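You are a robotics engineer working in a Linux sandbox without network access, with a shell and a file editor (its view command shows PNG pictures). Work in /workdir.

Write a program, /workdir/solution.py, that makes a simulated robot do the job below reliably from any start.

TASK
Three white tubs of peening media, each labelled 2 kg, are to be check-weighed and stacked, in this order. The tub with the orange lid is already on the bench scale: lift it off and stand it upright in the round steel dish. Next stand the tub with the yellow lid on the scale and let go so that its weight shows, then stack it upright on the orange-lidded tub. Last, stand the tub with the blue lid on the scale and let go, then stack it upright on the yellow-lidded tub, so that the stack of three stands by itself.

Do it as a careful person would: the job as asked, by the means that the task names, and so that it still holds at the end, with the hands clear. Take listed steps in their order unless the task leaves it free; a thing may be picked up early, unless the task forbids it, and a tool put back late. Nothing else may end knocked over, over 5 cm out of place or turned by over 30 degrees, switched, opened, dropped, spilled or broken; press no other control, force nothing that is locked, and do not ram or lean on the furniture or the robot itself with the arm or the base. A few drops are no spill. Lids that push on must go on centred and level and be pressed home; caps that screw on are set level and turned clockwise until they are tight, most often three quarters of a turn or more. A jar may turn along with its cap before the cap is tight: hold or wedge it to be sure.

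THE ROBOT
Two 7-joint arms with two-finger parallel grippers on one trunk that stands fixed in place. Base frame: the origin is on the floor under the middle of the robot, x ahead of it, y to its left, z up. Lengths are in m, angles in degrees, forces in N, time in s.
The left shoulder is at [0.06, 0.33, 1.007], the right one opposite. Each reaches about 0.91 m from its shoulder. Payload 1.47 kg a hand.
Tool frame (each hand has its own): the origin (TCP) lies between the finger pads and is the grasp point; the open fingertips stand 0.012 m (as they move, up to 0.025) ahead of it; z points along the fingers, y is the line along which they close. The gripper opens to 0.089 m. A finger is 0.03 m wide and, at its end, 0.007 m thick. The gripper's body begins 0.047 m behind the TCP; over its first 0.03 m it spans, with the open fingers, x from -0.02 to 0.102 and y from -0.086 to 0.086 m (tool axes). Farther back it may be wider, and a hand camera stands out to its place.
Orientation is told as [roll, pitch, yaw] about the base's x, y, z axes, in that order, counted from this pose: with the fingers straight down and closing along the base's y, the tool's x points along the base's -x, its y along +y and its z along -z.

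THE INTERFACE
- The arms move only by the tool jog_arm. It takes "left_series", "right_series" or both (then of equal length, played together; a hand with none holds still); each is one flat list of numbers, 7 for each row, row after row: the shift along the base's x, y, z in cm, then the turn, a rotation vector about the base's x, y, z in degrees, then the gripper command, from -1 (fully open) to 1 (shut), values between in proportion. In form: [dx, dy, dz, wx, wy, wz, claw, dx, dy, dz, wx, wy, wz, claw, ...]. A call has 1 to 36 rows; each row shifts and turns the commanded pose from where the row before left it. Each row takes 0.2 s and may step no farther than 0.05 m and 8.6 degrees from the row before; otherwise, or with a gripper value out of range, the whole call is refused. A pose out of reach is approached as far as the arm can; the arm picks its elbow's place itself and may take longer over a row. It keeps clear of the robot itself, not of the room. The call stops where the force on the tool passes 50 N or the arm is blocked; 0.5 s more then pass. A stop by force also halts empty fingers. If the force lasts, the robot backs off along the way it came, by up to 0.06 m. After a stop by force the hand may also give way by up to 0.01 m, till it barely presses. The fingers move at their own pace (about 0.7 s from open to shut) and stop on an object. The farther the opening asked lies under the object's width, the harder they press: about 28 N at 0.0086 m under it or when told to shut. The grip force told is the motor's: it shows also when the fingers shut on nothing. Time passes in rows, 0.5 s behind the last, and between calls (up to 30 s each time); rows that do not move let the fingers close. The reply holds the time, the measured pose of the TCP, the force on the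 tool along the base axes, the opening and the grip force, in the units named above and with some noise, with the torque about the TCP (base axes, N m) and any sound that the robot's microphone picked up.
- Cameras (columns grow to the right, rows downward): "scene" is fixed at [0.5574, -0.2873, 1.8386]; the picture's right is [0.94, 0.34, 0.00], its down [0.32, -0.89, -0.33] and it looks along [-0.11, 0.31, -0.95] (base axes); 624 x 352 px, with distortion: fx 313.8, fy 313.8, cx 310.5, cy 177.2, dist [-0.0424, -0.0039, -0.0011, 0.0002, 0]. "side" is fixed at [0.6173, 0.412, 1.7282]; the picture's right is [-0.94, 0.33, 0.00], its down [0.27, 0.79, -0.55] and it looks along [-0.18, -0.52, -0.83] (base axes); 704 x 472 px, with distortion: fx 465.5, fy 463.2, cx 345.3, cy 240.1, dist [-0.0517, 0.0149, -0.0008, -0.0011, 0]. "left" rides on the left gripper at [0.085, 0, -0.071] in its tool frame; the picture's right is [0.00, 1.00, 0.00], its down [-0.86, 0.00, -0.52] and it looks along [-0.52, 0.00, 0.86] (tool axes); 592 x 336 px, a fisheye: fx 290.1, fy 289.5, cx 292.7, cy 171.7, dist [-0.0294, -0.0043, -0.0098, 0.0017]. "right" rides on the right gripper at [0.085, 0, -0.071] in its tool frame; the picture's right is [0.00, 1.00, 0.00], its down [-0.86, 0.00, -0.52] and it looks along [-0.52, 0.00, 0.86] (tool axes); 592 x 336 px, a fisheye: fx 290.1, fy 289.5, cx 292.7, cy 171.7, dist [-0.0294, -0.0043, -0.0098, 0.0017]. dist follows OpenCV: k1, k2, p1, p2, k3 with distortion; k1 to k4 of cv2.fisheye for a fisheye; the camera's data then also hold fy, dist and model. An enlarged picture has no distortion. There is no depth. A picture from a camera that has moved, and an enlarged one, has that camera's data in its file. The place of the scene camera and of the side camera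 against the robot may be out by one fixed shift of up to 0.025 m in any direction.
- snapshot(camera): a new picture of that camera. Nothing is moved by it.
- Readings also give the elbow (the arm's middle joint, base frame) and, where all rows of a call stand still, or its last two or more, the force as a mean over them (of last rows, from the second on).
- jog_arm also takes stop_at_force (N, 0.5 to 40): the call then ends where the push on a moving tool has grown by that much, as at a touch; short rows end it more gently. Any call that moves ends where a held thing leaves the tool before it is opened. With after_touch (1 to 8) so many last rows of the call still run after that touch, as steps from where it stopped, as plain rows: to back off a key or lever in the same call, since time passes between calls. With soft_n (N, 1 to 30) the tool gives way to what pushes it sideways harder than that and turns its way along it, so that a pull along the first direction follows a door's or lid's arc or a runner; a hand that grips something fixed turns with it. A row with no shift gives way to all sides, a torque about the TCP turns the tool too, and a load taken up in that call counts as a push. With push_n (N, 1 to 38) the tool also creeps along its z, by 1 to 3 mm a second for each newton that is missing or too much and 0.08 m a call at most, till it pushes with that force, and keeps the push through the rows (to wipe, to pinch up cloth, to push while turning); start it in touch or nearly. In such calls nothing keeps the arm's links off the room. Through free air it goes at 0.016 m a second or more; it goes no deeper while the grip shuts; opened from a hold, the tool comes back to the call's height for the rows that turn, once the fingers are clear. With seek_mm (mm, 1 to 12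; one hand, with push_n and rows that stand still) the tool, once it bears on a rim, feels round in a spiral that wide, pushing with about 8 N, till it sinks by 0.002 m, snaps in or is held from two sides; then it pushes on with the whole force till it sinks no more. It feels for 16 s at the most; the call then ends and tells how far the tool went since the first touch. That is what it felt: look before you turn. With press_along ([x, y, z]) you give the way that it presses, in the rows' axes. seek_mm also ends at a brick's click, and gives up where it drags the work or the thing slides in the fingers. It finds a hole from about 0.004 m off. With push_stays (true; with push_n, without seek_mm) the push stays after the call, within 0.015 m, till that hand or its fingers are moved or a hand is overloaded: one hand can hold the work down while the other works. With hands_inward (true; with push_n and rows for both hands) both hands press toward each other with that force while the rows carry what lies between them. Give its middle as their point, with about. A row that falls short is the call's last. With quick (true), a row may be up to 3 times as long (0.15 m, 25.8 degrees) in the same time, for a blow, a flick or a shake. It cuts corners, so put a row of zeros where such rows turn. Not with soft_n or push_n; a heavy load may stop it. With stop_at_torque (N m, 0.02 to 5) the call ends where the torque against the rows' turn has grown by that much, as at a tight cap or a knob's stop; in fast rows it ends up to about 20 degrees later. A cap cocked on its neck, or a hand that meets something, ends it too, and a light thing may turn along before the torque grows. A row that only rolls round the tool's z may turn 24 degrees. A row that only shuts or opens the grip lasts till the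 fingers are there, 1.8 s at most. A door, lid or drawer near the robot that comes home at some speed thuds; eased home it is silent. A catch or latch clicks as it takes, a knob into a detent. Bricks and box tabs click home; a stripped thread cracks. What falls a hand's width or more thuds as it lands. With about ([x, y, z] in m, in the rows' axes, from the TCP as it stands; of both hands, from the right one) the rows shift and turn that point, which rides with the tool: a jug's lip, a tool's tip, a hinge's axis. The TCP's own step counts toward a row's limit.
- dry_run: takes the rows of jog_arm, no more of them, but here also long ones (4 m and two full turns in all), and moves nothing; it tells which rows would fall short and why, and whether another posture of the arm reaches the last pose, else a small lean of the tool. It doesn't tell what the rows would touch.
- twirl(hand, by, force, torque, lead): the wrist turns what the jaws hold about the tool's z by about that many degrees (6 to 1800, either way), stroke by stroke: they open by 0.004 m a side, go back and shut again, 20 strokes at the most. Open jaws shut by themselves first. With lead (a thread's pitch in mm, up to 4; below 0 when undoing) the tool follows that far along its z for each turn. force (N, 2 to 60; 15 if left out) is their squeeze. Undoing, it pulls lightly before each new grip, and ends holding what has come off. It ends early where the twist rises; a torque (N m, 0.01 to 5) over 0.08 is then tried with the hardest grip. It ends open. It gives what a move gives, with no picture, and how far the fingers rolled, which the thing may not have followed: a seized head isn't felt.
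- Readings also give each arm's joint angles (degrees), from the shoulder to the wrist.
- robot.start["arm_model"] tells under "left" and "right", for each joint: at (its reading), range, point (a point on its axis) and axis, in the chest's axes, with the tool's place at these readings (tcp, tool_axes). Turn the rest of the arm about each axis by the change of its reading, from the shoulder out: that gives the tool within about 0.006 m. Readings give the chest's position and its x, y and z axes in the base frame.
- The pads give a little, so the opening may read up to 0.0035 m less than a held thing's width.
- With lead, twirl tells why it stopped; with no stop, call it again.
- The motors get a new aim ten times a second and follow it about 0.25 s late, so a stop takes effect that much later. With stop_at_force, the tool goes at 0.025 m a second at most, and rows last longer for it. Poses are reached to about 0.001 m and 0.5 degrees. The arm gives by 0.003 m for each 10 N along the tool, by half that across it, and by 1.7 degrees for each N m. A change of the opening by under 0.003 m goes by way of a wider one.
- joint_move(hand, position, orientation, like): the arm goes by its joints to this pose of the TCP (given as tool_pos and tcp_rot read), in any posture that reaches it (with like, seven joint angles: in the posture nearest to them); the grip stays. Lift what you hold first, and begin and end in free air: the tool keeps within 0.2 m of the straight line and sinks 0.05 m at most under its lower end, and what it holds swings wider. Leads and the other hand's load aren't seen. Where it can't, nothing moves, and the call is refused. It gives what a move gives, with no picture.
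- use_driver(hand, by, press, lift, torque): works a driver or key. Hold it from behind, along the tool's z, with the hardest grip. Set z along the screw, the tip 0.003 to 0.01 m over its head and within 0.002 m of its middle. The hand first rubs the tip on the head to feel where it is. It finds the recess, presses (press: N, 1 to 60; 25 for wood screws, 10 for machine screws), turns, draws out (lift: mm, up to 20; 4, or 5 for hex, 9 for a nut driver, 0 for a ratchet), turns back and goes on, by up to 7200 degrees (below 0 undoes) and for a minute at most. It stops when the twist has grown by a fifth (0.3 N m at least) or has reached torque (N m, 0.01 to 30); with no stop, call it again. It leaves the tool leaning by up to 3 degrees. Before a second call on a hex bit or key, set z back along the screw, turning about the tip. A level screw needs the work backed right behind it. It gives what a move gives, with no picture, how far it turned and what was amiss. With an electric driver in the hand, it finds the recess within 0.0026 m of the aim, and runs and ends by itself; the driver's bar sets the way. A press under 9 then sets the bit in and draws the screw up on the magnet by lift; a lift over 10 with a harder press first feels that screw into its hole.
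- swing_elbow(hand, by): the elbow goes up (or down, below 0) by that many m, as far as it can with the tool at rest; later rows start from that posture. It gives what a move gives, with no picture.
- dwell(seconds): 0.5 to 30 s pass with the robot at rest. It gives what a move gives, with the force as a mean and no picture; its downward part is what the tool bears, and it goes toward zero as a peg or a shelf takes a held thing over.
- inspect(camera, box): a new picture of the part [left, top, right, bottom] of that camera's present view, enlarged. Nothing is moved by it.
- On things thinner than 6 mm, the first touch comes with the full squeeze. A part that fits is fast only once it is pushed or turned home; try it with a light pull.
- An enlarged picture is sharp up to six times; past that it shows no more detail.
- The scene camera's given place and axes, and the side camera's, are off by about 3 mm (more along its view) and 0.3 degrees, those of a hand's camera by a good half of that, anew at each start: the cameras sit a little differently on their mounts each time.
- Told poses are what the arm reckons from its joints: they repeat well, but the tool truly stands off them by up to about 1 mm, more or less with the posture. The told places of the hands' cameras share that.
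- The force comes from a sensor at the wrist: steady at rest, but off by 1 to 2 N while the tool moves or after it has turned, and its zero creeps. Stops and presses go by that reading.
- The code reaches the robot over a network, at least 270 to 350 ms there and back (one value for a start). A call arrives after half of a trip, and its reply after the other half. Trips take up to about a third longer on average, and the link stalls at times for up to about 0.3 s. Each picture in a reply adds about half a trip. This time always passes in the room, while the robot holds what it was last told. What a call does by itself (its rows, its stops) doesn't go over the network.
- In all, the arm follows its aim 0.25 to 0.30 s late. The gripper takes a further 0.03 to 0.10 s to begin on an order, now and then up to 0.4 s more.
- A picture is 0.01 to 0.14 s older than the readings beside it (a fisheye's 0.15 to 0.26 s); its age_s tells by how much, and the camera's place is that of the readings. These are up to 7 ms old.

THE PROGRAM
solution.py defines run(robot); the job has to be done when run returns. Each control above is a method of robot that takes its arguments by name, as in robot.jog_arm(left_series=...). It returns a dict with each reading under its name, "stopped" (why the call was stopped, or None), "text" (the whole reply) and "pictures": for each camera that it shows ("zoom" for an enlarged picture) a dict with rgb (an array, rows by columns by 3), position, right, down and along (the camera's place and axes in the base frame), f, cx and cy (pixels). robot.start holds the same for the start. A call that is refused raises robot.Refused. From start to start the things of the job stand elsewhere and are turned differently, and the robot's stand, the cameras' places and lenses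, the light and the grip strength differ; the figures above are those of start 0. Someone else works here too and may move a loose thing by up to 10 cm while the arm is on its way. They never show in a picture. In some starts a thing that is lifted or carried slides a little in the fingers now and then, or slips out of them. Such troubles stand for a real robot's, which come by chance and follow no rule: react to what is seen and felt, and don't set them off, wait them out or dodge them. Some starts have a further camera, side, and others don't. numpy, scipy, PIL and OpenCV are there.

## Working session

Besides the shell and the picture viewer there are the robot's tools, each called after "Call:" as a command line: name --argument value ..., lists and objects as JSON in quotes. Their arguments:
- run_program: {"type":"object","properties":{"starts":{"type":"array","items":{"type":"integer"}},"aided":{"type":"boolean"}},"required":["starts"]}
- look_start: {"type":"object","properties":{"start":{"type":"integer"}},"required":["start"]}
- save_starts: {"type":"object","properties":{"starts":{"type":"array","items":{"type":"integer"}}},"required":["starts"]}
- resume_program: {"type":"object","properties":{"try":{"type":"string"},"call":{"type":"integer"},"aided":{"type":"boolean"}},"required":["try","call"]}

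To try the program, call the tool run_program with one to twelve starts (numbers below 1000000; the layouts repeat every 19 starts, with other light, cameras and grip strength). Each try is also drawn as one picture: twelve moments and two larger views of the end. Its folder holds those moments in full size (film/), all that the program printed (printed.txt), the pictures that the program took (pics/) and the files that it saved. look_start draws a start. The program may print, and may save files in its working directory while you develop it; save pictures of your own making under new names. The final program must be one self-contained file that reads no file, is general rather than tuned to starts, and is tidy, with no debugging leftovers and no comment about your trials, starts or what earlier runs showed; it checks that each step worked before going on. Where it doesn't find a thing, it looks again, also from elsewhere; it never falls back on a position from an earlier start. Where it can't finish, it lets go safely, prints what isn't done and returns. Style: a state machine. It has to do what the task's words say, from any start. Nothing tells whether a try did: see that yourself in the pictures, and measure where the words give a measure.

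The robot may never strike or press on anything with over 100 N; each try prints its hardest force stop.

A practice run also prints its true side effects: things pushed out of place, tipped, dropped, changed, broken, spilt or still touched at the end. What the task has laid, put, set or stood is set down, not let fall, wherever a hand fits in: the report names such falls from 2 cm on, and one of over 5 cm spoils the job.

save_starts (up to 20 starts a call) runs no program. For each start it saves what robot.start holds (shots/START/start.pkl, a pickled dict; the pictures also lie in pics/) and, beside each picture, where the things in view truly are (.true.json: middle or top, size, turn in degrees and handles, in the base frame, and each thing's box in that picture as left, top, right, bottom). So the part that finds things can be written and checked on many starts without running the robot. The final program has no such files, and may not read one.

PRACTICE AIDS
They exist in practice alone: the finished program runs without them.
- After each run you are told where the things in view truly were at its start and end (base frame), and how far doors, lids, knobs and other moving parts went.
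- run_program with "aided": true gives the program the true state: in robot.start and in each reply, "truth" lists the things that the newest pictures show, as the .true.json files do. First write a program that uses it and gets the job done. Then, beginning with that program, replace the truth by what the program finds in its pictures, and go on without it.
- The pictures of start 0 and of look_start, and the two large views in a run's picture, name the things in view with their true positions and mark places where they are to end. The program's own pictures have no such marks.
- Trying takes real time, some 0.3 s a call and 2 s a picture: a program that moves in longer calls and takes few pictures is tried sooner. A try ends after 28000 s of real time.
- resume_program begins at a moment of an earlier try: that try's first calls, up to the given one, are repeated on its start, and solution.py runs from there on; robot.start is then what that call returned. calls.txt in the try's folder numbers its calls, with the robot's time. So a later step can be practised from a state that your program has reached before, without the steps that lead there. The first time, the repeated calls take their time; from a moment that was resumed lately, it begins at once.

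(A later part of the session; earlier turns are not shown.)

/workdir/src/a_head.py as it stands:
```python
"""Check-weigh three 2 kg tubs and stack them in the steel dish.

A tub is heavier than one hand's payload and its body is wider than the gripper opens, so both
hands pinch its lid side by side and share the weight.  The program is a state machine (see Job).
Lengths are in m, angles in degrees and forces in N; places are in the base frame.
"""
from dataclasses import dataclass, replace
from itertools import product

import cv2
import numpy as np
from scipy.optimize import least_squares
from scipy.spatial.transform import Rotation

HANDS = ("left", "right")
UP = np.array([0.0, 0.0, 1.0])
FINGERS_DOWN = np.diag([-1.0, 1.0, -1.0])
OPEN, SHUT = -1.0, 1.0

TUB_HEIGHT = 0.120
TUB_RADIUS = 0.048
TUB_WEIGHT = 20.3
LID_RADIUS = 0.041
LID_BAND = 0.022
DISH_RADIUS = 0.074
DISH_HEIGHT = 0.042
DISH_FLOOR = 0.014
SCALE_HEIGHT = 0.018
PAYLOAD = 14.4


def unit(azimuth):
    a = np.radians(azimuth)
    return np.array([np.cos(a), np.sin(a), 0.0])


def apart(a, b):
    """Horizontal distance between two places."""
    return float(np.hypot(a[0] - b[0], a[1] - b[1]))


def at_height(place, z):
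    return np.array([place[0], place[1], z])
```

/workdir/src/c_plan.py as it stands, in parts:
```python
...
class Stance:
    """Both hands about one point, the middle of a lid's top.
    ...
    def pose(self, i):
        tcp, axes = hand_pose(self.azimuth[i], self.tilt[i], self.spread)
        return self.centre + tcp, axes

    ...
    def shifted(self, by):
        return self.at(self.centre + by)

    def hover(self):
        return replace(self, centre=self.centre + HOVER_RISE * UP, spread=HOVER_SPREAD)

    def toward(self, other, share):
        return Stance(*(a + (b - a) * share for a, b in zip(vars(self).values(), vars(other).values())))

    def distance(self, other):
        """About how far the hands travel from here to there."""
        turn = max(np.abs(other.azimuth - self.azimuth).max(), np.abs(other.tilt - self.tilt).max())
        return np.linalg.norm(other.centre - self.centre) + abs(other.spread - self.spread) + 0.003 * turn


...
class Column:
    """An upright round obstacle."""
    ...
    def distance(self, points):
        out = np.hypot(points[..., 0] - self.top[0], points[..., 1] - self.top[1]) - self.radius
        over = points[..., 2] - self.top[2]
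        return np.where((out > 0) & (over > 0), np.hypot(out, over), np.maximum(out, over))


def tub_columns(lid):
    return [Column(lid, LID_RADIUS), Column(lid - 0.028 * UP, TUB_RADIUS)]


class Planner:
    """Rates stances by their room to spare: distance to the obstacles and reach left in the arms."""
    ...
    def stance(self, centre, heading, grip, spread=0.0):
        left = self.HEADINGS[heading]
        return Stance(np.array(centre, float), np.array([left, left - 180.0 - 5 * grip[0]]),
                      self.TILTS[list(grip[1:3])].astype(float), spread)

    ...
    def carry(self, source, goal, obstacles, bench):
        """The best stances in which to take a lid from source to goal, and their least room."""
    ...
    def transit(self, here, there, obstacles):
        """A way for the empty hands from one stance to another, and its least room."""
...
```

```bash
cd /workdir; cat > src/d_hands.py <<'E'


# ---------------------------------------------------------------------------------------------
# Moving: both hands together, along a line of stances
# ---------------------------------------------------------------------------------------------

class Hands:
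    """Turns stances into rows of jog_arm, and keeps the newest readings."""

    ROW_TIME = 0.2
    MOST_ROWS = 33

    def __init__(self, robot):
        self.robot = robot
        self.reading = robot.start
        self.claw = OPEN
        self.stance = None
        self.aim = self.poses()
        self.trim = 0.0
        self.zero = np.zeros((2, 3))

    def poses(self):
        return [(np.array(self.reading[f"{hand}_tool_pos"]),
                 Rotation.from_euler("xyz", self.reading[f"{hand}_tcp_rot"], degrees=True).as_matrix() @ FINGERS_DOWN)
                for hand in HANDS]

    def forces(self):
        return np.array([self.reading.get(f"{hand}_mean force", self.reading[f"{hand}_contact_force"])
                         for hand in HANDS]) - self.zero

    def loads(self):
        """The weight that each hand bears."""
        return -self.forces()[:, 2]

    def gaps(self):
        return np.array([self.reading[f"{hand}_finger_gap"] for hand in HANDS])

    def tare(self):
        self.zero = self.forces() + self.zero

    def send(self, targets, **options):
        """One call through these pairs of poses.  Returns whether the hands got to the last."""
        series = {}
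        for i, hand in enumerate(HANDS):
            line = [self.aim[i]] + [target[i] for target in targets]
            series[f"{hand}_series"] = [
                float(value) for (p, r), (q, s) in zip(line, line[1:])
                for value in (*(100 * (q - p)), *Rotation.from_matrix(s @ r.T).as_rotvec(degrees=True), self.claw)]
        self.reading = self.robot.jog_arm(**series, **options)
        miss = max(np.linalg.norm(pose[0] - target[0]) for pose, target in zip(self.poses(), targets[-1]))
        arrived = not self.reading["stopped"] and miss < 0.006
        self.aim = targets[-1] if arrived else self.poses()
        return arrived

    def targets(self, stance):
        return [(stance.pose(i)[0] + sign * self.trim * UP, stance.pose(i)[1]) for i, sign in enumerate((1, -1))]

    def measured_stance(self, like):
        """The stance of this shape that lies nearest to where the hands are."""
        return like.shifted(np.mean([pose[0] - like.pose(i)[0] for i, pose in enumerate(self.poses())], axis=0))

    def swing_to(self, stance):
        """Bring the hands into a stance from any poses in free air."""
        goals = self.targets(stance)
        turns = [Rotation.from_matrix(goal[1] @ aim[1].T).as_rotvec() for goal, aim in zip(goals, self.aim)]
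        count = 1 + int(max(max(np.linalg.norm(goal[0] - aim[0]) / 0.025, np.degrees(np.linalg.norm(turn)) / 6)
                            for goal, aim, turn in zip(goals, self.aim, turns)))
        targets = [[(aim[0] + share * (goal[0] - aim[0]), Rotation.from_rotvec(share * turn).as_matrix() @ aim[1])
                    for goal, aim, turn in zip(goals, self.aim, turns)] for share in np.linspace(0, 1, count + 1)[1:]]
        self.stance = stance
        return all(self.send(targets[k:k + self.MOST_ROWS]) for k in range(0, count, self.MOST_ROWS))

    def follow(self, way, speed, **options):
        """Go through these stances, starting and ending gently.  Returns whether the hands arrived."""
        way = [self.stance, *way]
        marks = np.cumsum([0.0] + [a.distance(b) + 1e-9 for a, b in zip(way, way[1:])])
        calls = int(np.ceil(marks[-1] / (speed * self.ROW_TIME * (self.MOST_ROWS - 4))))
        for start, end in zip(np.arange(calls) * marks[-1] / calls, np.arange(1, calls + 1) * marks[-1] / calls):
            count = 2 + int(np.ceil((end - start) / (speed * self.ROW_TIME)))
            pace = np.minimum(np.minimum(np.arange(1, count + 1), np.arange(count, 0, -1)), 3)
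            stances = []
            for mark in start + (end - start) * np.cumsum(pace) / pace.sum():
                k = min(np.searchsorted(marks, mark, side="right") - 1, len(way) - 2)
                stances.append(way[k].toward(way[k + 1], (mark - marks[k]) / (marks[k + 1] - marks[k])))
            if self.send([self.targets(s) for s in stances + stances[-1:] * 3], **options):
                self.stance = stances[-1]
                continue
            here = self.poses()
            nearest = min([self.stance] + stances,
                          key=lambda s: sum(np.linalg.norm(s.pose(i)[0] - here[i][0]) for i in (0, 1)))
            self.stance = self.measured_stance(nearest)
            return False
        return True

    def hold(self, claw=None, rows=3):
        """Stand still, with a new order for the fingers if one is given."""
        self.claw = self.claw if claw is None else claw
        return self.send([self.targets(self.stance)] * rows)
E
cat > src/x_aided.py <<'E'

NAMES={'orange':'coarse steel shot tub','yellow':'fine steel shot tub','blue':'ceramic bead tub','dish':'steel parts dish','scale':'bench scale'}
def run(robot):
    import json
    H=Hands(robot); P=Planner(robot.start); W={}; T={}; log=[]
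    def upd(r):
        for t in r.get('truth',[]):
            for k,n in NAMES.items():
                if t['name']==n:
                    p=np.array([*t['centre'][:2],t['foot_top_z'][1]])
                    if k in W and k!=held and np.linalg.norm(W[k]-p)>0.004: print('MOVED',k,W[k],p,H.reading['clock'])
                    W[k]=p; T[k]=t
    def look(tag,cams=('left','right')):
        for c in cams:
            r=robot.snapshot(camera=c); upd(r); log.append(dict(tag=tag,cam=c,clock=r.get('clock'),W={k:list(v) for k,v in W.items()}))
    def s(tag):
        upd(H.reading)
        print(f"  {tag} t={H.reading['clock']}",H.forces().round(1).tolist(),H.gaps(),'off',((W[held]-H.stance.centre)*1000).round() if held else '',T[held]['tilt'] if held else '',H.reading['stopped'] or '')
    def obst(skip=None):
        return [c for k in ('orange','yellow','blue') if k!=skip for c in tub_columns(W[k])]+[Column(W['dish'],0.075)]
    def goto(st):
        w,r=P.transit(H.stance,st,obst())
        if not H.follow(w[1:],0.15): print('transit fail',r,H.reading['text'])
    held=None; upd(robot.start)
    H.swing_to(Stance(np.array([0.47,0,1.22]),np.array([100.,-100]),np.array([45.,45]),0.08))
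    look('survey',('left','right','scene'))
    for tub,dest in (('orange','dish'),('yellow','scale'),('yellow','orange'),('blue','scale'),('blue','yellow')):
        def goal():
            g=W[dest]+TUB_HEIGHT*UP
            if dest=='dish': g[2]+=DISH_FLOOR-DISH_HEIGHT
            if dest=='scale' and tub=='blue': g[1]-=0.015
            return g
        way,room=P.carry(W[tub],goal(),obst(tub),0.85)
        goto(way[-1].hover()); look('dest '+dest)
        for k in range(4):
            way,room=P.carry(W[tub],goal(),obst(tub),0.85)
            if k and np.linalg.norm(H.stance.centre-way[0].hover().centre)<0.002: break
            goto(way[0].hover()); look('src '+tub)
        print(tub,dest,way[0].azimuth,way[0].tilt,round(room,4))
        H.follow([way[0].shifted(0.015*UP),way[0]],0.04,stop_at_force=6); H.tare(); held=tub; s('down'); look('grip '+tub)
        H.hold(SHUT,6); s('shut')
        H.follow([way[0].shifted(0.012*UP)],0.02); s('lift')
        n=len(way)//2
        H.follow(way[1:n],0.08); s('mid'); look('mid '+dest,('left','right','scene'))
        H.follow(way[n:-1],0.08); s('over'); look('over '+dest)
        H.follow([way[-1].shifted(-0.012*UP)],0.02,stop_at_force=4); s('touch')
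        H.follow([H.stance.shifted(-0.002*UP)],0.02); s('press')
        H.hold(OPEN,5); s('open')
        H.follow([H.stance.shifted(0.015*UP),H.stance.hover()],0.05); look('after '+tub); s('clear'); held=None
    goto(Stance(np.array([0.42,0,1.25]),np.array([100.,-100]),np.array([45.,45]),0.08)); look('end',('left','right','scene'))
    json.dump(log,open('log.json','w'))
E
cat src/a_head.py src/c_plan.py src/d_hands.py src/x_aided.py > solution.py
```

```text
(no output)
```

Call:
run_program --starts '[4]' --aided true

```text
start 4: the program ran to its end; ended at 255 s after 128 calls; force stops 0; side effects: none; picture: runs/012_start4/film.png
truly, at the start (base frame, m): coarse steel shot tub middle [0.63, -0.07, 0.928], turned -90.0 degrees; steel parts dish middle [0.65, 0.11, 0.871], turned -90.0 degrees; fine steel shot tub middle [0.65, 0.25, 0.91], turned -90.0 degrees; bench scale middle [0.63, -0.07, 0.859], turned -90.0 degrees; ceramic bead tub middle [0.64, -0.23, 0.91], turned -90.0 degrees
truly, at the end (base frame, m): coarse steel shot tub middle [0.652, 0.111, 0.924], turned -91.0 degrees; steel parts dish middle [0.65, 0.11, 0.871], turned -90.0 degrees; fine steel shot tub middle [0.653, 0.11, 1.044], turned -75.0 degrees; bench scale middle [0.63, -0.07, 0.859], turned -90.0 degrees; ceramic bead tub middle [0.654, 0.109, 1.164], turned -119.0 degrees; bench scale tare button middle [0.544, -0.125, 0.869], slid to -0.0 (shut 0.0, open 0.002)
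truly, parts that move: bench scale tare button slides from 0 (shut) to 2 (open) mm: -0 at the start, -0 to -0 on the way, -0 at the end; start button slides from 0 (shut) to 4 (open) mm: -0 at the start, -0 to -0 on the way, -0 at the end; stop button slides from 0 (shut) to 4 (open) mm: -0 at the start, -0 to -0 on the way, -0 at the end
 -8.1]] [0.0766 0.0769] off [ 0.  0. -1.] 0 stopped in row 8 (right hand): the force on the tool changed by as much as was asked; the commanded pose now lies on the row's line, as far along as the tool got
  press t=142.5 [[2.8, 2.9, -6.5], [-4.0, -3.2, -6.4]] [0.0766 0.0769] off [1. 0. 1.] 0 
  open t=146.2 [[0.0, -0.2, -0.9], [0.0, 0.2, -0.6]] [0.0888 0.0888] off [1. 0. 1.] 0 
  clear t=149.4 [[0.1, -0.1, -0.3], [0.1, 0.2, -0.1]] [0.0888 0.0888] off [  1.   0. -39.] 0 
blue scale [125. -75.] [45. 45.] 0.0144
  down t=167.2 [[0.0, 0.0, 0.0], [0.0, 0.0, 0.0]] [0.0888 0.0888] off [0. 0. 0.] 0 
  shut t=170.6 [[1.9, 0.6, -0.0], [-3.1, -1.0, 0.6]] [0.0772 0.0769] off [0. 0. 0.] 0 
  lift t=173.2 [[2.3, 1.6, -6.7], [-2.2, -1.5, -14.0]] [0.0769 0.0769] off [-0. -1.  0.] 0 
  mid t=176.3 [[3.7, 0.7, -7.5], [-3.7, -0.7, -12.9]] [0.0769 0.0769] off [ 1. -1.  5.] 1 
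  over t=181.2 [[4.0, 1.3, -8.9], [-4.2, -1.3, -11.8]] [0.0769 0.0769] off [ 1. -1.  5.] 0 
  touch t=184.9 [[2.9, 0.5, -6.0], [-2.8, -1.4, -8.4]] [0.0769 0.0769] off [ 1. -0.  0.] 0 stopped in row 10 (right hand): the force on the tool changed by as much as was asked; the commanded pose now lies on the row's line, as far along as the tool got
  press t=187.0 [[1.9, 2.7, -3.7], [-2.7, -1.5, -5.9]] [0.0769 0.0769] off [ 1. -0.  2.] 0 
  open t=189.9 [[0.3, -0.3, -1.0], [-0.3, 0.1, -1.2]] [0.0888 0.0888] off [-0. -0.  2.] 0 
  clear t=193.1 [[0.2, -0.5, -0.2], [0.0, 0.2, -0.1]] [0.0888 0.0888] off [ -0.  -0. -38.] 0 
blue yellow [135. -65.] [55. 55.] 0.0129
  down t=216.6 [[0.0, 0.0, 0.0], [0.0, 0.0, 0.0]] [0.0888 0.0888] off [0. 0. 0.] 0 
  shut t=219.8 [[1.3, 1.9, 1.4], [-1.5, -1.9, 0.4]] [0.0772 0.0766] off [1. 0. 0.] 0 
  lift t=222.5 [[2.8, 1.8, -6.4], [-2.9, -1.9, -14.0]] [0.0772 0.0766] off [ 0. -0. -0.] 0 
  mid t=227.8 [[2.7, 3.3, -4.6], [-2.5, -3.6, -15.8]] [0.0769 0.0766] off [ 1. -2.  4.] 1 
  over t=234.9 [[3.6, 4.5, -6.4], [-3.2, -4.7, -13.7]] [0.0769 0.0766] off [1. 0. 2.] 1 
  touch t=238.5 [[0.6, -0.3, -0.9], [-0.8, -2.3, -7.6]] [0.0769 0.0759] off [ 0.  0. -0.] 0 stopped in row 9 (right hand): the force on the tool changed by as much as was asked; the commanded pose now lies on the row's line, as far along as the tool got
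  press t=240.5 [[2.4, 1.4, 2.4], [-2.6, -4.2, -8.2]] [0.0769 0.0759] off [0. 0. 2.] 0 
  open t=243.4 [[0.1, -0.2, 0.2], [-0.2, -0.1, -0.9]] [0.0888 0.0888] off [ 0. -1.  2.] 0 
  clear t=246.7 [[0.1, 0.1, 0.2], [0.1, 0.0, 0.1]] [0.0888 0.0888] off [  0.  -1. -38.] 0
```

```bash
cd /workdir; d=$(ls -d runs/* | tail -1); ls $d; cat $d/printed.txt | head -30
```

```text
calls.txt
film
film.png
log.json
pics
printed.txt
solution.py
orange dish [  75. -105.] [45. 45.] 0.0226
  down t=23.0 [[0.0, 0.0, 0.0], [0.0, 0.0, 0.0]] [0.0888 0.0888] off [0. 0. 0.] 0 
  shut t=26.4 [[2.8, 0.1, -0.1], [-2.6, -0.9, 1.6]] [0.0769 0.0766] off [0. 1. 0.] 0 
  lift t=29.0 [[3.3, 1.4, -10.6], [-3.4, -1.2, -10.0]] [0.0766 0.0766] off [0. 0. 1.] 0 
  mid t=31.5 [[4.4, 2.0, -9.3], [-4.6, -1.8, -11.0]] [0.0766 0.0766] off [1. 1. 0.] 0 
  over t=37.2 [[4.7, 2.3, -9.5], [-4.5, -2.1, -10.9]] [0.0766 0.0766] off [1. 0. 2.] 0 
  touch t=42.1 [[3.8, 0.4, -3.5], [-3.6, -2.2, -6.9]] [0.0766 0.0766] off [ 0. -0.  0.] 0 stopped in row 15 (right hand): the force on the tool changed by as much as was asked; the commanded pose now lies on the row's line, as far along as the tool got
  press t=44.1 [[5.9, 3.6, -0.6], [-7.6, -6.4, -4.9]] [0.0766 0.0766] off [0. 1. 2.] 0 
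  open t=46.2 [[0.7, 0.3, -0.0], [-0.7, -0.9, -0.7]] [0.0888 0.0888] off [1. 1. 2.] 0 
  clear t=49.5 [[-0.1, -0.0, -0.0], [0.2, -0.0, -0.0]] [0.0888 0.0888] off [  1.   1. -38.] 0 
yellow scale [  80. -120.] [55. 35.] 0.0124
  down t=72.3 [[0.0, 0.0, 0.0], [0.0, 0.0, 0.0]] [0.0888 0.0888] off [0. 0. 0.] 0 
  shut t=75.7 [[2.8, 0.6, 0.7], [-2.8, 0.2, 0.2]] [0.0775 0.0785] off [0. 0. 0.] 0 
  lift t=78.3 [[2.9, 0.0, -13.9], [-2.8, 0.3, -6.6]] [0.0775 0.0785] off [-0. -0. -1.] 1 
  mid t=84.0 [[2.9, -4.5, -13.8], [-2.8, 4.4, -6.9]] [0.0772 0.0785] off [-0.  1. -0.] 1 
  over t=92.3 [[6.0, -5.0, -11.9], [-6.5, 5.4, -8.9]] [0.0772 0.0779] off [-2.  3. -2.] 2 
  touch t=95.7 [[1.9, -2.2, -9.3], [-1.2, 2.7, -5.2]] [0.0772 0.0779] off [-0. -1. -2.] 0 stopped in row 8 (left hand): the force on the tool changed by as much as was asked; the commanded pose now lies on the row's line, as far along as the tool got
  press t=97.8 [[4.6, -4.2, -8.1], [-5.1, 2.8, -1.4]] [0.0772 0.0779] off [-0.  0.  0.] 0 
  open t=100.3 [[0.2, -0.4, -1.3], [-0.2, 0.2, -0.5]] [0.0888 0.0888] off [-0.  0.  0.] 0 
  clear t=103.5 [[-0.0, -0.1, -0.7], [-0.0, 0.2, -0.0]] [0.0888 0.0888] off [ -0.   0. -40.] 0 
yellow orange [105. -80.] [45. 45.] 0.0266
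  down t=120.3 [[-0.0, 0.0, 0.0], [0.0, -0.0, 0.0]] [0.0888 0.0888] off [0. 0. 0.] 0 
  shut t=123.8 [[0.3, -0.0, 0.2], [-2.3, -0.5, 0.3]] [0.0766 0.0769] off [0. 0. 0.] 0 
  lift t=126.4 [[2.1, 0.6, -10.0], [-2.1, -0.5, -10.5]] [0.0766 0.0769] off [ 1.  0. -1.] 0 
  mid t=131.2 [[1.4, 0.4, -9.3], [-1.4, -0.6, -11.2]] [0.0766 0.0769] off [1. 0. 0.] 1 
  over t=136.9 [[2.2, 1.7, -10.6], [-2.1, -1.9, -9.7]] [0.0766 0.0769] off [0. 0. 0.] 0 
  touch t=140.4 [[2.5, 1.1, -8.9], [-2.1, -0.9, -8.1]] [0.0766 0.0769] off [ 0.  0. -1.] 0 stopped in row 8 (right hand): the force on the tool changed by as much as was asked; the commanded pose now lies on the row's line, as far along as the tool got
  press t=142.5 [[2.8, 2.9, -6.5], [-4.0, -3.2, -6.4]] [0.0766 0.0769] off [1. 0. 1.] 0 
  open t=146.2 [[0.0, -0.2, -0.9], [0.0, 0.2, -0.6]] [0.0888 0.0888] off [1. 0. 1.] 0 
  clear t=149.4 [[0.1, -0.1, -0.3], [0.1, 0.2, -0.1]] [0.0888 0.0888] off [  1.   0. -39.] 0 
```

View /workdir/runs/012_start4/film.png

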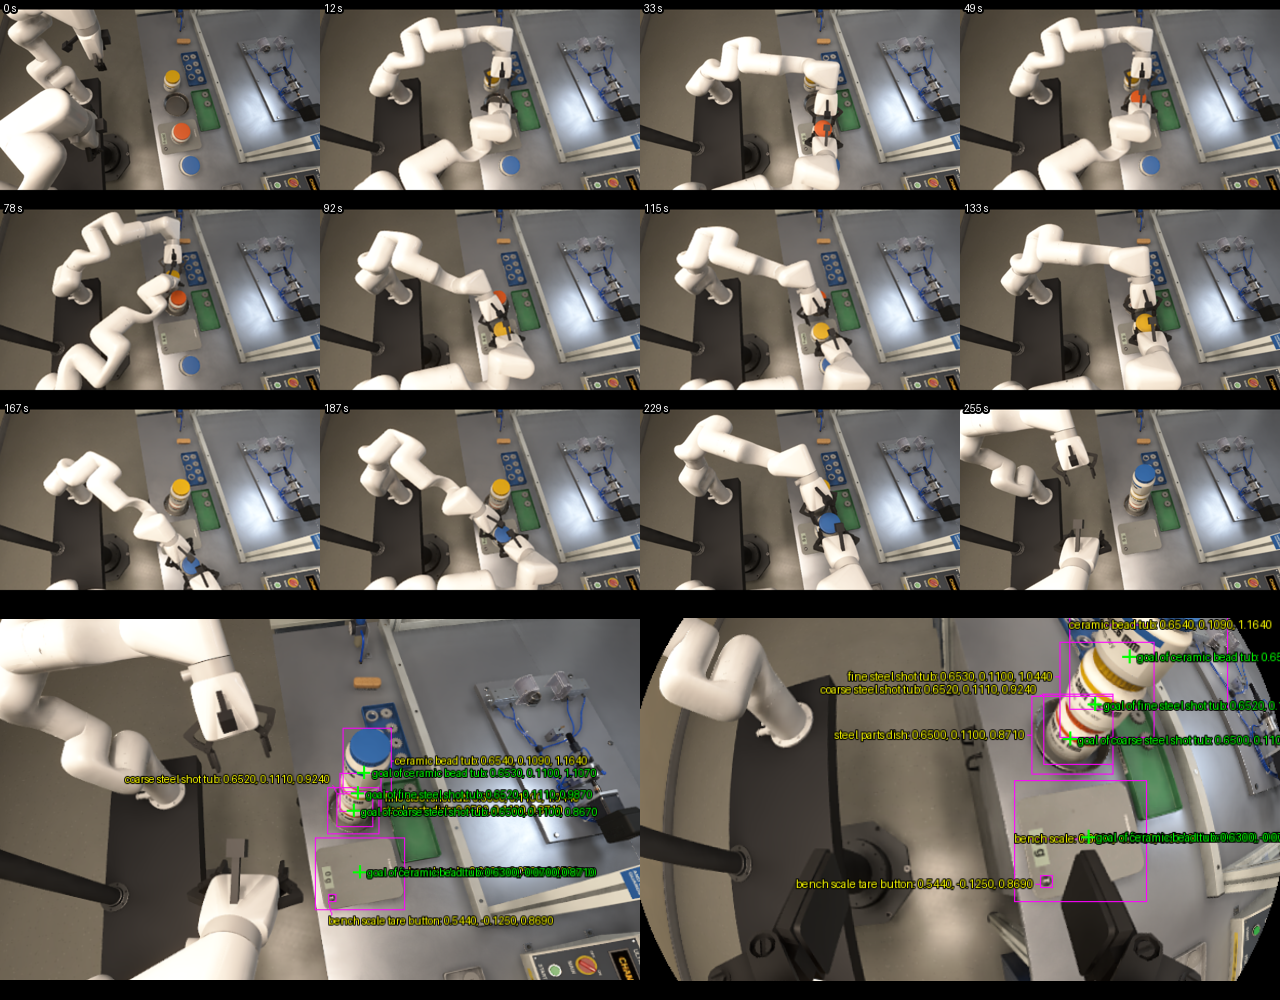

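```bash
cd /workdir; python3 - <<'E'
s=open('src/x_aided.py').read()
s=s.replace("    import json\n","    import json,builtins\n    F=open('log.txt','w')\n    def print(*a):\n        builtins.print(*a,file=F,flush=True)\n        if a[0] in ('MOVED','transit fail','TROUBLE'): builtins.print(*[str(x)[:150] for x in a])\n")
s=s.replace("H.reading['stopped'] or '')","(H.reading['stopped'] or '')[:70],'err',((H.measured_stance(H.stance).centre-H.stance.centre)*1000).round(1),'trim',round(H.trim*1000,2),[l for l in H.reading['text'].split('\\n') if not l.startswith(('left','right','clock','chest','stopped'))])\n        if tag in('lift','mid','over') and (H.reading['stopped'] or np.abs(W[held]-H.stance.centre).max()>0.007): print('TROUBLE',held,tag,H.reading['clock'],H.reading['stopped'],(W[held]-H.stance.centre).round(3)); raise SystemExit\n    def bal():\n        for k in range(4):\n            l=H.loads(); d=l[0]-l[1]\n            if abs(d)<2.5: break\n            H.trim-=d*0.00008; H.hold(rows=4); s('  bal')")
s=s.replace("s('lift')","s('lift'); bal()").replace("s('mid');","s('mid'); bal();").replace("s('over');","s('over'); bal();").replace("H.hold(OPEN,5);","H.hold(OPEN,5); H.trim=0;")
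s=s.replace("def run(robot):","def run(robot):\n    try: run2(robot)\n    except SystemExit: pass\ndef run2(robot):")
s=s.replace("log.append(dict(tag=tag,cam=c,clock=r.get('clock'),W={k:list(v) for k,v in W.items()}))","log.append(dict(tag=tag,cam=c,clock=r.get('clock'),W={k:list(v) for k,v in W.items()},centre=list(H.stance.centre))); json.dump(log,open('log.json','w'))")
open('src/x_aided.py','w').write(s)
E
cat src/a_head.py src/c_plan.py src/d_hands.py src/x_aided.py > solution.py
```

```text
(no output)
```

Call:
run_program --starts '[0,1,2,3,5,6,7,8]' --aided true

```text
start 0: the program ran to its end; ended at 289 s after 148 calls; force stops 0; side effects: none; picture: runs/013_start0/film.png
truly, at the start (base frame, m): coarse steel shot tub middle [0.63, -0.12, 0.928], turned -90.0 degrees; steel parts dish middle [0.65, 0.06, 0.871], turned -90.0 degrees; fine steel shot tub middle [0.65, 0.2, 0.91], turned -90.0 degrees; bench scale middle [0.63, -0.12, 0.859], turned -90.0 degrees; ceramic bead tub middle [0.64, -0.28, 0.91], turned -90.0 degrees
truly, at the end (base frame, m): coarse steel shot tub middle [0.65, 0.06, 0.924], turned -90.0 degrees; steel parts dish middle [0.65, 0.06, 0.871], turned -90.0 degrees; fine steel shot tub middle [0.65, 0.06, 1.044], turned -70.0 degrees; bench scale middle [0.63, -0.12, 0.859], turned -90.0 degrees; ceramic bead tub middle [0.65, 0.06, 1.164], turned -119.0 degrees; bench scale tare button middle [0.544, -0.175, 0.869], slid to -0.0 (shut 0.0, open 0.002)
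truly, parts that move: bench scale tare button slides from 0 (shut) to 2 (open) mm: -0 at the start, -0 to -0 on the way, -0 at the end; stop button slides from 0 (shut) to 4 (open) mm: -0 at the start, -0 to -0 on the way, -0 at the end; start button slides from 0 (shut) to 4 (open) mm: -0 at the start, -0 to -0 on the way, -0 at the end

start 1: the program crashed; ended at 176 s after 96 calls; force stops 0; side effects: none; picture: runs/013_start1/film.png
truly, at the start (base frame, m): coarse steel shot tub middle [0.58, -0.12, 0.928], turned -90.0 degrees; steel parts dish middle [0.6, 0.06, 0.871], turned -90.0 degrees; fine steel shot tub middle [0.6, 0.2, 0.91], turned -90.0 degrees; bench scale middle [0.58, -0.12, 0.859], turned -90.0 degrees; ceramic bead tub middle [0.59, -0.28, 0.91], turned -90.0 degrees; bench scale tare button middle [0.494, -0.175, 0.869], slid to -0.0 (shut 0.0, open 0.002)
truly, at the end (base frame, m): coarse steel shot tub middle [0.595, 0.072, 0.924], turned -91.0 degrees; steel parts dish middle [0.6, 0.06, 0.871], turned -90.0 degrees; fine steel shot tub middle [0.594, 0.071, 1.044], turned -71.0 degrees; bench scale middle [0.58, -0.12, 0.859], turned -90.0 degrees; ceramic bead tub middle [0.59, -0.28, 0.91], turned -90.0 degrees; finished parts tray middle [0.763, 0.01, 0.861], turned -90.0 degrees; matt gear middle [0.788, 0.042, 0.859], turned -59.0 degrees; bearing ring middle [0.738, 0.237, 0.86], turned -72.0 degrees; matt gear middle [0.79, 0.102, 0.859], turned -90.0 degrees; bench scale tare button middle [0.494, -0.175, 0.869], slid to -0.0 (shut 0.0, open 0.002); bright gear middle [0.792, 0.212, 0.859], turned -21.0 degrees; bearing ring middle [0.738, 0.309, 0.86], turned -81.0 degrees; bright gear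 middle [0.79, 0.27, 0.859], turned -44.0 degrees; raw parts tray middle [0.765, 0.3, 0.861], turned -90.0 degrees; bright gear middle [0.791, 0.33, 0.859], turned -67.0 degrees; bearing ring middle [0.737, 0.386, 0.86], turned -90.0 degrees
truly, parts that move: bench scale tare button slides from 0 (shut) to 2 (open) mm: -0 at the start, -0 to -0 on the way, -0 at the end
Traceback (most recent call last):
  File "solution.py", line 382, in run
    try: run2(robot)
         ~~~~^^^^^^^
  File "solution.py", line 425, in run2
    goto(way[-1].hover()); look('dest '+dest)
    ~~~~^^^^^^^^^^^^^^^^^
  File "solution.py", line 414, in goto
    if not H.follow(w[1:],0.15): print('transit fail',r,H.reading['text'])
           ~~~~~~~~^^^^^^^^^^^^
  File "solution.py", line 365, in follow
    if self.send([self.targets(s) for s in stances + stances[-1:] * 3], **options):
       ~~~~~~~~~^^^^^^^^^^^^^^^^^^^^^^^^^^^^^^^^^^^^^^^^^^^^^^^^^^^^^^^^^^^^^^^^^^
  File "solution.py", line 329, in send
    self.reading = self.robot.jog_arm(**series, **options)
                   ~~~~~~~~~~~~~~~~~~^^^^^^^^^^^^^^^^^^^^^
Refused: row 13 steps farther than a row can; nothing moved

start 2: the program ran to its end; ended at 89 s after 44 calls; force stops 0; side effects: none; picture: runs/013_start2/film.png
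truly, at the start (base frame, m): coarse steel shot tub middle [0.53, -0.12, 0.928], turned -90.0 degrees; steel parts dish middle [0.55, 0.06, 0.871], turned -90.0 degrees; fine steel shot tub middle [0.55, 0.2, 0.91], turned -90.0 degrees; bench scale middle [0.53, -0.12, 0.859], turned -90.0 degrees; ceramic bead tub middle [0.54, -0.28, 0.91], turned -90.0 degrees; bench scale tare button middle [0.444, -0.175, 0.869], slid to -0.0 (shut 0.0, open 0.002)
truly, at the end (base frame, m): coarse steel shot tub middle [0.55, 0.061, 0.924], turned -90.0 degrees; steel parts dish middle [0.55, 0.06, 0.871], turned -90.0 degrees; fine steel shot tub middle [0.458, 0.214, 0.91], turned -57.0 degrees; bench scale middle [0.53, -0.12, 0.859], turned -90.0 degrees; ceramic bead tub middle [0.54, -0.28, 0.91], turned -90.0 degrees; bearing ring middle [0.688, 0.237, 0.86], turned -72.0 degrees; bearing ring middle [0.688, 0.309, 0.86], turned -81.0 degrees; raw parts tray middle [0.715, 0.3, 0.861], turned -90.0 degrees; bright gear middle [0.742, 0.212, 0.859], turned -21.0 degrees; matt gear middle [0.74, 0.102, 0.859], turned -90.0 degrees; bearing ring middle [0.687, 0.386, 0.86], turned -90.0 degrees; bright gear middle [0.74, 0.27, 0.859], turned -44.0 degrees; finished parts tray middle [0.713, 0.01, 0.861], turned -90.0 degrees; matt gear middle [0.738, 0.042, 0.859], turned -59.0 degrees; bright gear middle [0.741, 0.33, 0.859], turned -67.0 degrees; bright gear middle [0.738, 0.39, 0.859], turned -90.0 degrees
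truly, parts that move: bench scale tare button slides from 0 (shut) to 2 (open) mm: -0 at the start, -0 to -0 on the way, -0 at the end
TROUBLE yellow mid 88.7 stopped in row 10 (left hand): the held thing left the tool; the commanded pose is now the measured one [-0.006  0.011 -0.041]

start 3: the program ran to its end; ended at 309 s after 158 calls; force stops 0; side effects: none; picture: runs/013_start3/film.png
truly, at the start (base frame, m): coarse steel shot tub middle [0.53, -0.07, 0.928], turned -90.0 degrees; steel parts dish middle [0.55, 0.11, 0.871], turned -90.0 degrees; fine steel shot tub middle [0.55, 0.25, 0.91], turned -90.0 degrees; bench scale middle [0.53, -0.07, 0.859], turned -90.0 degrees; ceramic bead tub middle [0.54, -0.23, 0.91], turned -90.0 degrees; bench scale tare button middle [0.444, -0.125, 0.869], slid to -0.0 (shut 0.0, open 0.002)
truly, at the end (base frame, m): coarse steel shot tub middle [0.551, 0.109, 0.924], turned -90.0 degrees; steel parts dish middle [0.55, 0.11, 0.871], turned -90.0 degrees; fine steel shot tub middle [0.55, 0.11, 1.044], turned -80.0 degrees; bench scale middle [0.53, -0.07, 0.859], turned -90.0 degrees; ceramic bead tub middle [0.55, 0.108, 1.164], turned -130.0 degrees; bench scale tare button middle [0.444, -0.125, 0.869], slid to -0.0 (shut 0.0, open 0.002)
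truly, parts that move: bench scale tare button slides from 0 (shut) to 2 (open) mm: -0 at the start, -0 to -0 on the way, -0 at the end; stop button slides from 0 (shut) to 4 (open) mm: -0 at the start, -0 to -0 on the way, -0 at the end; main switch turns from 0 (shut) to 90 (open) degrees: 90 at the start, 90 to 90 on the way, 90 at the end

start 5: the program ran to its end; ended at 307 s after 155 calls; force stops 0; side effects: none; picture: runs/013_start5/film.png
truly, at the start (base frame, m): coarse steel shot tub middle [0.58, -0.07, 0.928], turned -90.0 degrees; steel parts dish middle [0.6, 0.11, 0.871], turned -90.0 degrees; fine steel shot tub middle [0.6, 0.25, 0.91], turned -90.0 degrees; bench scale middle [0.58, -0.07, 0.859], turned -90.0 degrees; ceramic bead tub middle [0.59, -0.23, 0.91], turned -90.0 degrees
truly, at the end (base frame, m): coarse steel shot tub middle [0.601, 0.11, 0.924], turned -95.0 degrees; steel parts dish middle [0.6, 0.11, 0.871], turned -90.0 degrees; fine steel shot tub middle [0.602, 0.11, 1.044], turned -70.0 degrees; bench scale middle [0.58, -0.07, 0.859], turned -90.0 degrees; ceramic bead tub middle [0.602, 0.11, 1.164], turned -121.0 degrees; bench scale tare button middle [0.494, -0.125, 0.869], slid to -0.0 (shut 0.0, open 0.002)
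truly, parts that move: bench scale tare button slides from 0 (shut) to 2 (open) mm: -0 at the start, -0 to -0 on the way, -0 at the end; main switch turns from 0 (shut) to 90 (open) degrees: 90 at the start, 90 to 90 on the way, 90 at the end; start button slides from 0 (shut) to 4 (open) mm: -0 at the start, -0 to -0 on the way, -0 at the end

start 6: the program ran to its end; ended at 328 s after 174 calls; force stops 0; side effects: none; picture: runs/013_start6/film.png
truly, at the start (base frame, m): coarse steel shot tub middle [0.58, -0.12, 0.928], turned -90.0 degrees; steel parts dish middle [0.6, 0.06, 0.871], turned -90.0 degrees; fine steel shot tub middle [0.6, 0.2, 0.91], turned -90.0 degrees; bench scale middle [0.58, -0.12, 0.859], turned -90.0 degrees; ceramic bead tub middle [0.59, -0.28, 0.91], turned -90.0 degrees; bench scale tare button middle [0.494, -0.175, 0.869], slid to -0.0 (shut 0.0, open 0.002)
truly, at the end (base frame, m): coarse steel shot tub middle [0.6, 0.06, 0.924], turned -90.0 degrees; steel parts dish middle [0.6, 0.06, 0.871], turned -90.0 degrees; fine steel shot tub middle [0.6, 0.06, 1.044], turned -80.0 degrees; bench scale middle [0.58, -0.12, 0.859], turned -90.0 degrees; ceramic bead tub middle [0.6, 0.06, 1.164], turned -127.0 degrees; bench scale tare button middle [0.494, -0.175, 0.869], slid to -0.0 (shut 0.0, open 0.002)
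truly, parts that move: bench scale tare button slides from 0 (shut) to 2 (open) mm: -0 at the start, -0 to -0 on the way, -0 at the end; start button slides from 0 (shut) to 4 (open) mm: -0 at the start, -0 to -0 on the way, -0 at the end; stop button slides from 0 (shut) to 4 (open) mm: -0 at the start, -0 to -0 on the way, -0 at the end

start 7: the program ran to its end; ended at 307 s after 157 calls; force stops 0; side effects: none; picture: runs/013_start7/film.png
truly, at the start (base frame, m): coarse steel shot tub middle [0.53, -0.12, 0.928], turned -90.0 degrees; steel parts dish middle [0.55, 0.06, 0.871], turned -90.0 degrees; fine steel shot tub middle [0.55, 0.2, 0.91], turned -90.0 degrees; bench scale middle [0.53, -0.12, 0.859], turned -90.0 degrees; ceramic bead tub middle [0.54, -0.28, 0.91], turned -90.0 degrees; bench scale tare button middle [0.444, -0.175, 0.869], slid to -0.0 (shut 0.0, open 0.002)
truly, at the end (base frame, m): coarse steel shot tub middle [0.55, 0.06, 0.924], turned -90.0 degrees; steel parts dish middle [0.55, 0.06, 0.871], turned -90.0 degrees; fine steel shot tub middle [0.55, 0.061, 1.044], turned -90.0 degrees; bench scale middle [0.53, -0.12, 0.859], turned -90.0 degrees; ceramic bead tub middle [0.551, 0.062, 1.164], turned -126.0 degrees; bench scale tare button middle [0.444, -0.175, 0.869], slid to -0.0 (shut 0.0, open 0.002)
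truly, parts that move: bench scale tare button slides from 0 (shut) to 2 (open) mm: -0 at the start, -0 to -0 on the way, -0 at the end; start button slides from 0 (shut) to 4 (open) mm: -0 at the start, -0 to -0 on the way, -0 at the end; main switch turns from 0 (shut) to 90 (open) degrees: 90 at the start, 90 to 90 on the way, 90 at the end

start 8: the program crashed; ended at 180 s after 92 calls; force stops 0; side effects: none; picture: runs/013_start8/film.png
truly, at the start (base frame, m): coarse steel shot tub middle [0.53, -0.07, 0.928], turned -90.0 degrees; steel parts dish middle [0.55, 0.11, 0.871], turned -90.0 degrees; fine steel shot tub middle [0.55, 0.25, 0.91], turned -90.0 degrees; bench scale middle [0.53, -0.07, 0.859], turned -90.0 degrees; ceramic bead tub middle [0.54, -0.23, 0.91], turned -90.0 degrees; bench scale tare button middle [0.444, -0.125, 0.869], slid to -0.0 (shut 0.0, open 0.002)
truly, at the end (base frame, m): coarse steel shot tub middle [0.55, 0.11, 0.924], turned -90.0 degrees; steel parts dish middle [0.55, 0.11, 0.871], turned -90.0 degrees; fine steel shot tub middle [0.551, 0.11, 1.044], turned -80.0 degrees; bench scale middle [0.53, -0.07, 0.859], turned -90.0 degrees; ceramic bead tub middle [0.54, -0.23, 0.91], turned -90.0 degrees; finished parts tray middle [0.713, 0.06, 0.861], turned -90.0 degrees; matt gear middle [0.738, 0.092, 0.859], turned -59.0 degrees; bearing ring middle [0.688, 0.287, 0.86], turned -72.0 degrees; matt gear middle [0.74, 0.152, 0.859], turned -90.0 degrees; bench scale tare button middle [0.444, -0.125, 0.869], slid to -0.0 (shut 0.0, open 0.002); bright gear middle [0.742, 0.262, 0.859], turned -21.0 degrees; bearing ring middle [0.688, 0.359, 0.86], turned -81.0 degrees; bright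 gear middle [0.74, 0.32, 0.859], turned -44.0 degrees; raw parts tray middle [0.715, 0.35, 0.861], turned -90.0 degrees; bright gear middle [0.741, 0.38, 0.859], turned -67.0 degrees; bearing ring middle [0.687, 0.436, 0.86], turned -90.0 degrees
truly, parts that move: bench scale tare button slides from 0 (shut) to 2 (open) mm: -0 at the start, -0 to -0 on the way, -0 at the end
Traceback (most recent call last):
  File "solution.py", line 382, in run
    try: run2(robot)
         ~~~~^^^^^^^
  File "solution.py", line 425, in run2
    goto(way[-1].hover()); look('dest '+dest)
    ~~~~^^^^^^^^^^^^^^^^^
  File "solution.py", line 414, in goto
    if not H.follow(w[1:],0.15): print('transit fail',r,H.reading['text'])
           ~~~~~~~~^^^^^^^^^^^^
  File "solution.py", line 365, in follow
    if self.send([self.targets(s) for s in stances + stances[-1:] * 3], **options):
       ~~~~~~~~~^^^^^^^^^^^^^^^^^^^^^^^^^^^^^^^^^^^^^^^^^^^^^^^^^^^^^^^^^^^^^^^^^^
  File "solution.py", line 329, in send
    self.reading = self.robot.jog_arm(**series, **options)
                   ~~~~~~~~~~~~~~~~~~^^^^^^^^^^^^^^^^^^^^^
Refused: row 13 steps farther than a row can; nothing moved
```

```bash
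cd /workdir; f(){ sed -e 's/\[\]$//' -e 's/stopped in row/row/' -e 's/the force on the tool changed.*err/F err/' | cut -c1-170; }; head -16 runs/013_start1/log.txt | f; echo; cat runs/013_start2/log.txt | f; grep -h "\['" runs/013_start*/log.txt | sed "s/.*\['/['/" | sort | uniq -c
```

```text
orange dish [120. -65.] [45. 45.] 0.0252
  down t=22.6 [[0.0, 0.0, 0.0], [0.0, 0.0, 0.0]] [0.0888 0.0888] off [0. 0. 0.] 0  err [-0.2 -0.7 -0.2] trim 0.0 
  shut t=25.9 [[0.1, 1.9, 1.3], [0.2, -0.2, 0.1]] [0.0777 0.0765] off [0. 0. 0.] 0  err [ 0.5 -0.4  0.2] trim 0.0 
  lift t=28.6 [[-2.3, 5.4, -6.4], [2.2, -5.4, -14.2]] [0.0747 0.0765] off [ 2. -4.  1.] 3  err [0. 0. 0.] trim 0.0 
    bal t=30.3 [[-4.1, 8.1, -5.5], [4.2, -8.1, -15.0]] [0.0747 0.0765] off [ 3. -5.  2.] 3  err [ 0.7 -0.5  0.1] trim 0.62 
    bal t=31.9 [[-3.8, 8.2, -6.9], [3.5, -8.2, -13.7]] [0.0747 0.0765] off [ 2. -5.  1.] 3  err [ 0.5 -0.2 -0.1] trim 1.38 
    bal t=33.8 [[-3.9, 8.4, -7.1], [3.5, -8.4, -13.3]] [0.0747 0.0765] off [ 3. -5.  1.] 3  err [ 0.6 -0.5  0.1] trim 1.93 
    bal t=35.5 [[-3.2, 8.0, -7.9], [3.1, -7.9, -12.4]] [0.0747 0.0765] off [ 2. -4.  1.] 3  err [ 0.4  0.  -0.4] trim 2.43 
  mid t=37.9 [[-3.2, 8.0, -8.2], [2.8, -8.2, -12.2]] [0.0747 0.0765] off [ 3. -4.  1.] 3  err [ 1.2 -0.1 -0.2] trim 2.43 
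    bal t=39.6 [[-3.2, 7.9, -8.4], [2.9, -8.2, -12.1]] [0.0747 0.0765] off [ 2. -4.  1.] 3  err [ 1.2 -0.1 -0.3] trim 2.75 
    bal t=41.3 [[-3.2, 8.0, -8.5], [3.0, -8.2, -12.1]] [0.0747 0.0765] off [ 2. -4.  1.] 3  err [ 1.2 -0.1 -0.3] trim 3.05 
    bal t=42.9 [[-3.1, 8.0, -8.4], [3.0, -8.2, -12.1]] [0.0747 0.0765] off [ 2. -4.  1.] 3  err [ 1.2 -0.1 -0.3] trim 3.34 
    bal t=44.6 [[-3.2, 8.2, -9.0], [3.0, -8.3, -11.3]] [0.0747 0.0765] off [ 2. -4.  0.] 2  err [ 1.   0.3 -0.8] trim 3.63 
  over t=50.3 [[-2.1, 8.4, -12.5], [2.0, -8.5, -8.0]] [0.0747 0.0753] off [ 2. -2. -4.] 1  err [ 1.7 -0.2 -1.1] trim 3.63 
    bal t=52.0 [[-2.6, 8.8, -12.0], [2.2, -9.0, -8.3]] [0.0747 0.0753] off [ 2. -2. -3.] 1  err [ 1.7  0.1 -0.9] trim 3.27 
    bal t=53.6 [[-2.8, 8.5, -11.6], [2.5, -8.8, -9.0]] [0.0747 0.0753] off [ 2. -2. -3.] 1  err [ 2.  -0.3 -1.1] trim 2.97 

orange dish [  60. -120.] [45. 45.] 0.0252
  down t=22.4 [[0.0, 0.0, 0.0], [0.0, 0.0, 0.0]] [0.0889 0.0889] off [0. 0. 0.] 0  err [-0.5 -0.3 -0.1] trim 0.0 
  shut t=25.9 [[-0.1, 0.0, 0.1], [-0.0, -0.1, -0.1]] [0.0768 0.0764] off [0. 0. 0.] 0  err [-0.4 -0.4  0.1] trim 0.0 
  lift t=29.5 [[0.3, 0.6, -10.5], [-0.3, -0.5, -10.0]] [0.0768 0.0764] off [0. 1. 0.] 0  err [-0.3 -0.3 -0. ] trim 0.0 
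  mid t=31.8 [[0.8, 1.7, -10.6], [-0.7, -1.6, -9.7]] [0.0768 0.0764] off [0. 0. 0.] 0  err [-0.8 -0.3  0.1] trim 0.0 
  over t=37.7 [[1.7, 1.8, -13.0], [-1.7, -1.8, -7.7]] [0.0768 0.0764] off [0. 1. 1.] 1  err [-0.3  0.1  0.3] trim 0.0 
    bal t=39.4 [[0.8, 1.6, -11.2], [-1.1, -1.2, -9.1]] [0.0768 0.0764] off [0. 1. 0.] 0  err [ 0.  -0.  -0.5] trim -0.43 
  touch t=44.5 [[0.8, 0.5, -9.3], [-0.6, -0.2, -7.4]] [0.0768 0.0764] off [ 0.  1. -0.] 0 row 15 (left hand): F err [ 0. -0.  0.] trim -0.43 
  press t=46.6 [[0.9, 2.4, -5.0], [-1.7, -1.5, -3.7]] [0.0768 0.0764] off [0. 1. 2.] 0  err [0.3 0.5 1.9] trim -0.43 
  open t=50.0 [[0.1, -0.4, -0.3], [0.2, -0.1, -0.5]] [0.0889 0.0889] off [0. 1. 2.] 0  err [0.4 0.7 1.3] trim 0 
  clear t=53.2 [[0.2, -0.4, 0.2], [-0.1, -0.2, -0.2]] [0.0889 0.0889] off [  0.   1. -38.] 0  err [ 0.   0.3 -0.6] trim 0 
yellow scale [110. -70.] [55. 35.] 0.0144
  down t=74.6 [[-0.0, 0.0, -0.0], [0.0, 0.0, 0.0]] [0.0889 0.0889] off [0. 0. 0.] 0  err [ 0.2  0.5 -0.7] trim 0 
  shut t=78.1 [[-0.2, 0.1, 0.2], [-2.5, -2.6, 1.3]] [0.0768 0.0775] off [0. 0. 0.] 0  err [ 0.   0.4 -0.3] trim 0 
  lift t=80.9 [[2.6, 1.4, -15.1], [-2.9, -1.5, -4.9]] [0.0768 0.0775] off [-1.  3. -2.] 2  err [-0.5  1.4 -4. ] trim 0 
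    bal t=82.6 [[2.3, 1.2, -14.5], [-2.4, -1.3, -5.6]] [0.0768 0.0775] off [-1.  2. -2.] 2  err [-0.3  1.  -4.4] trim -0.82 
    bal t=84.2 [[2.1, 1.2, -13.1], [-2.4, -1.2, -7.2]] [0.0768 0.0775] off [ 0.  2. -1.] 2  err [ 0.7  0.6 -2.5] trim -1.53 
    bal t=86.0 [[1.6, 1.4, -11.0], [-1.9, -1.2, -9.1]] [0.0768 0.0775] off [0. 2. 0.] 2  err [ 0.7  0.9 -1.8] trim -2.01 
  mid t=88.7 [[0.4, -0.1, 0.6], [0.3, 1.1, 1.5]] [0.027  0.0236] off [ -6.  11. -41.] 0 row 10 (left hand): the held thing left the tool; the comma err [0. 0. 0.] trim -2
TROUBLE yellow mid 88.7 row 10 (left hand): the held thing left the tool; the commanded pose is now the measured one [-0.006  0.011 -0.041]
```

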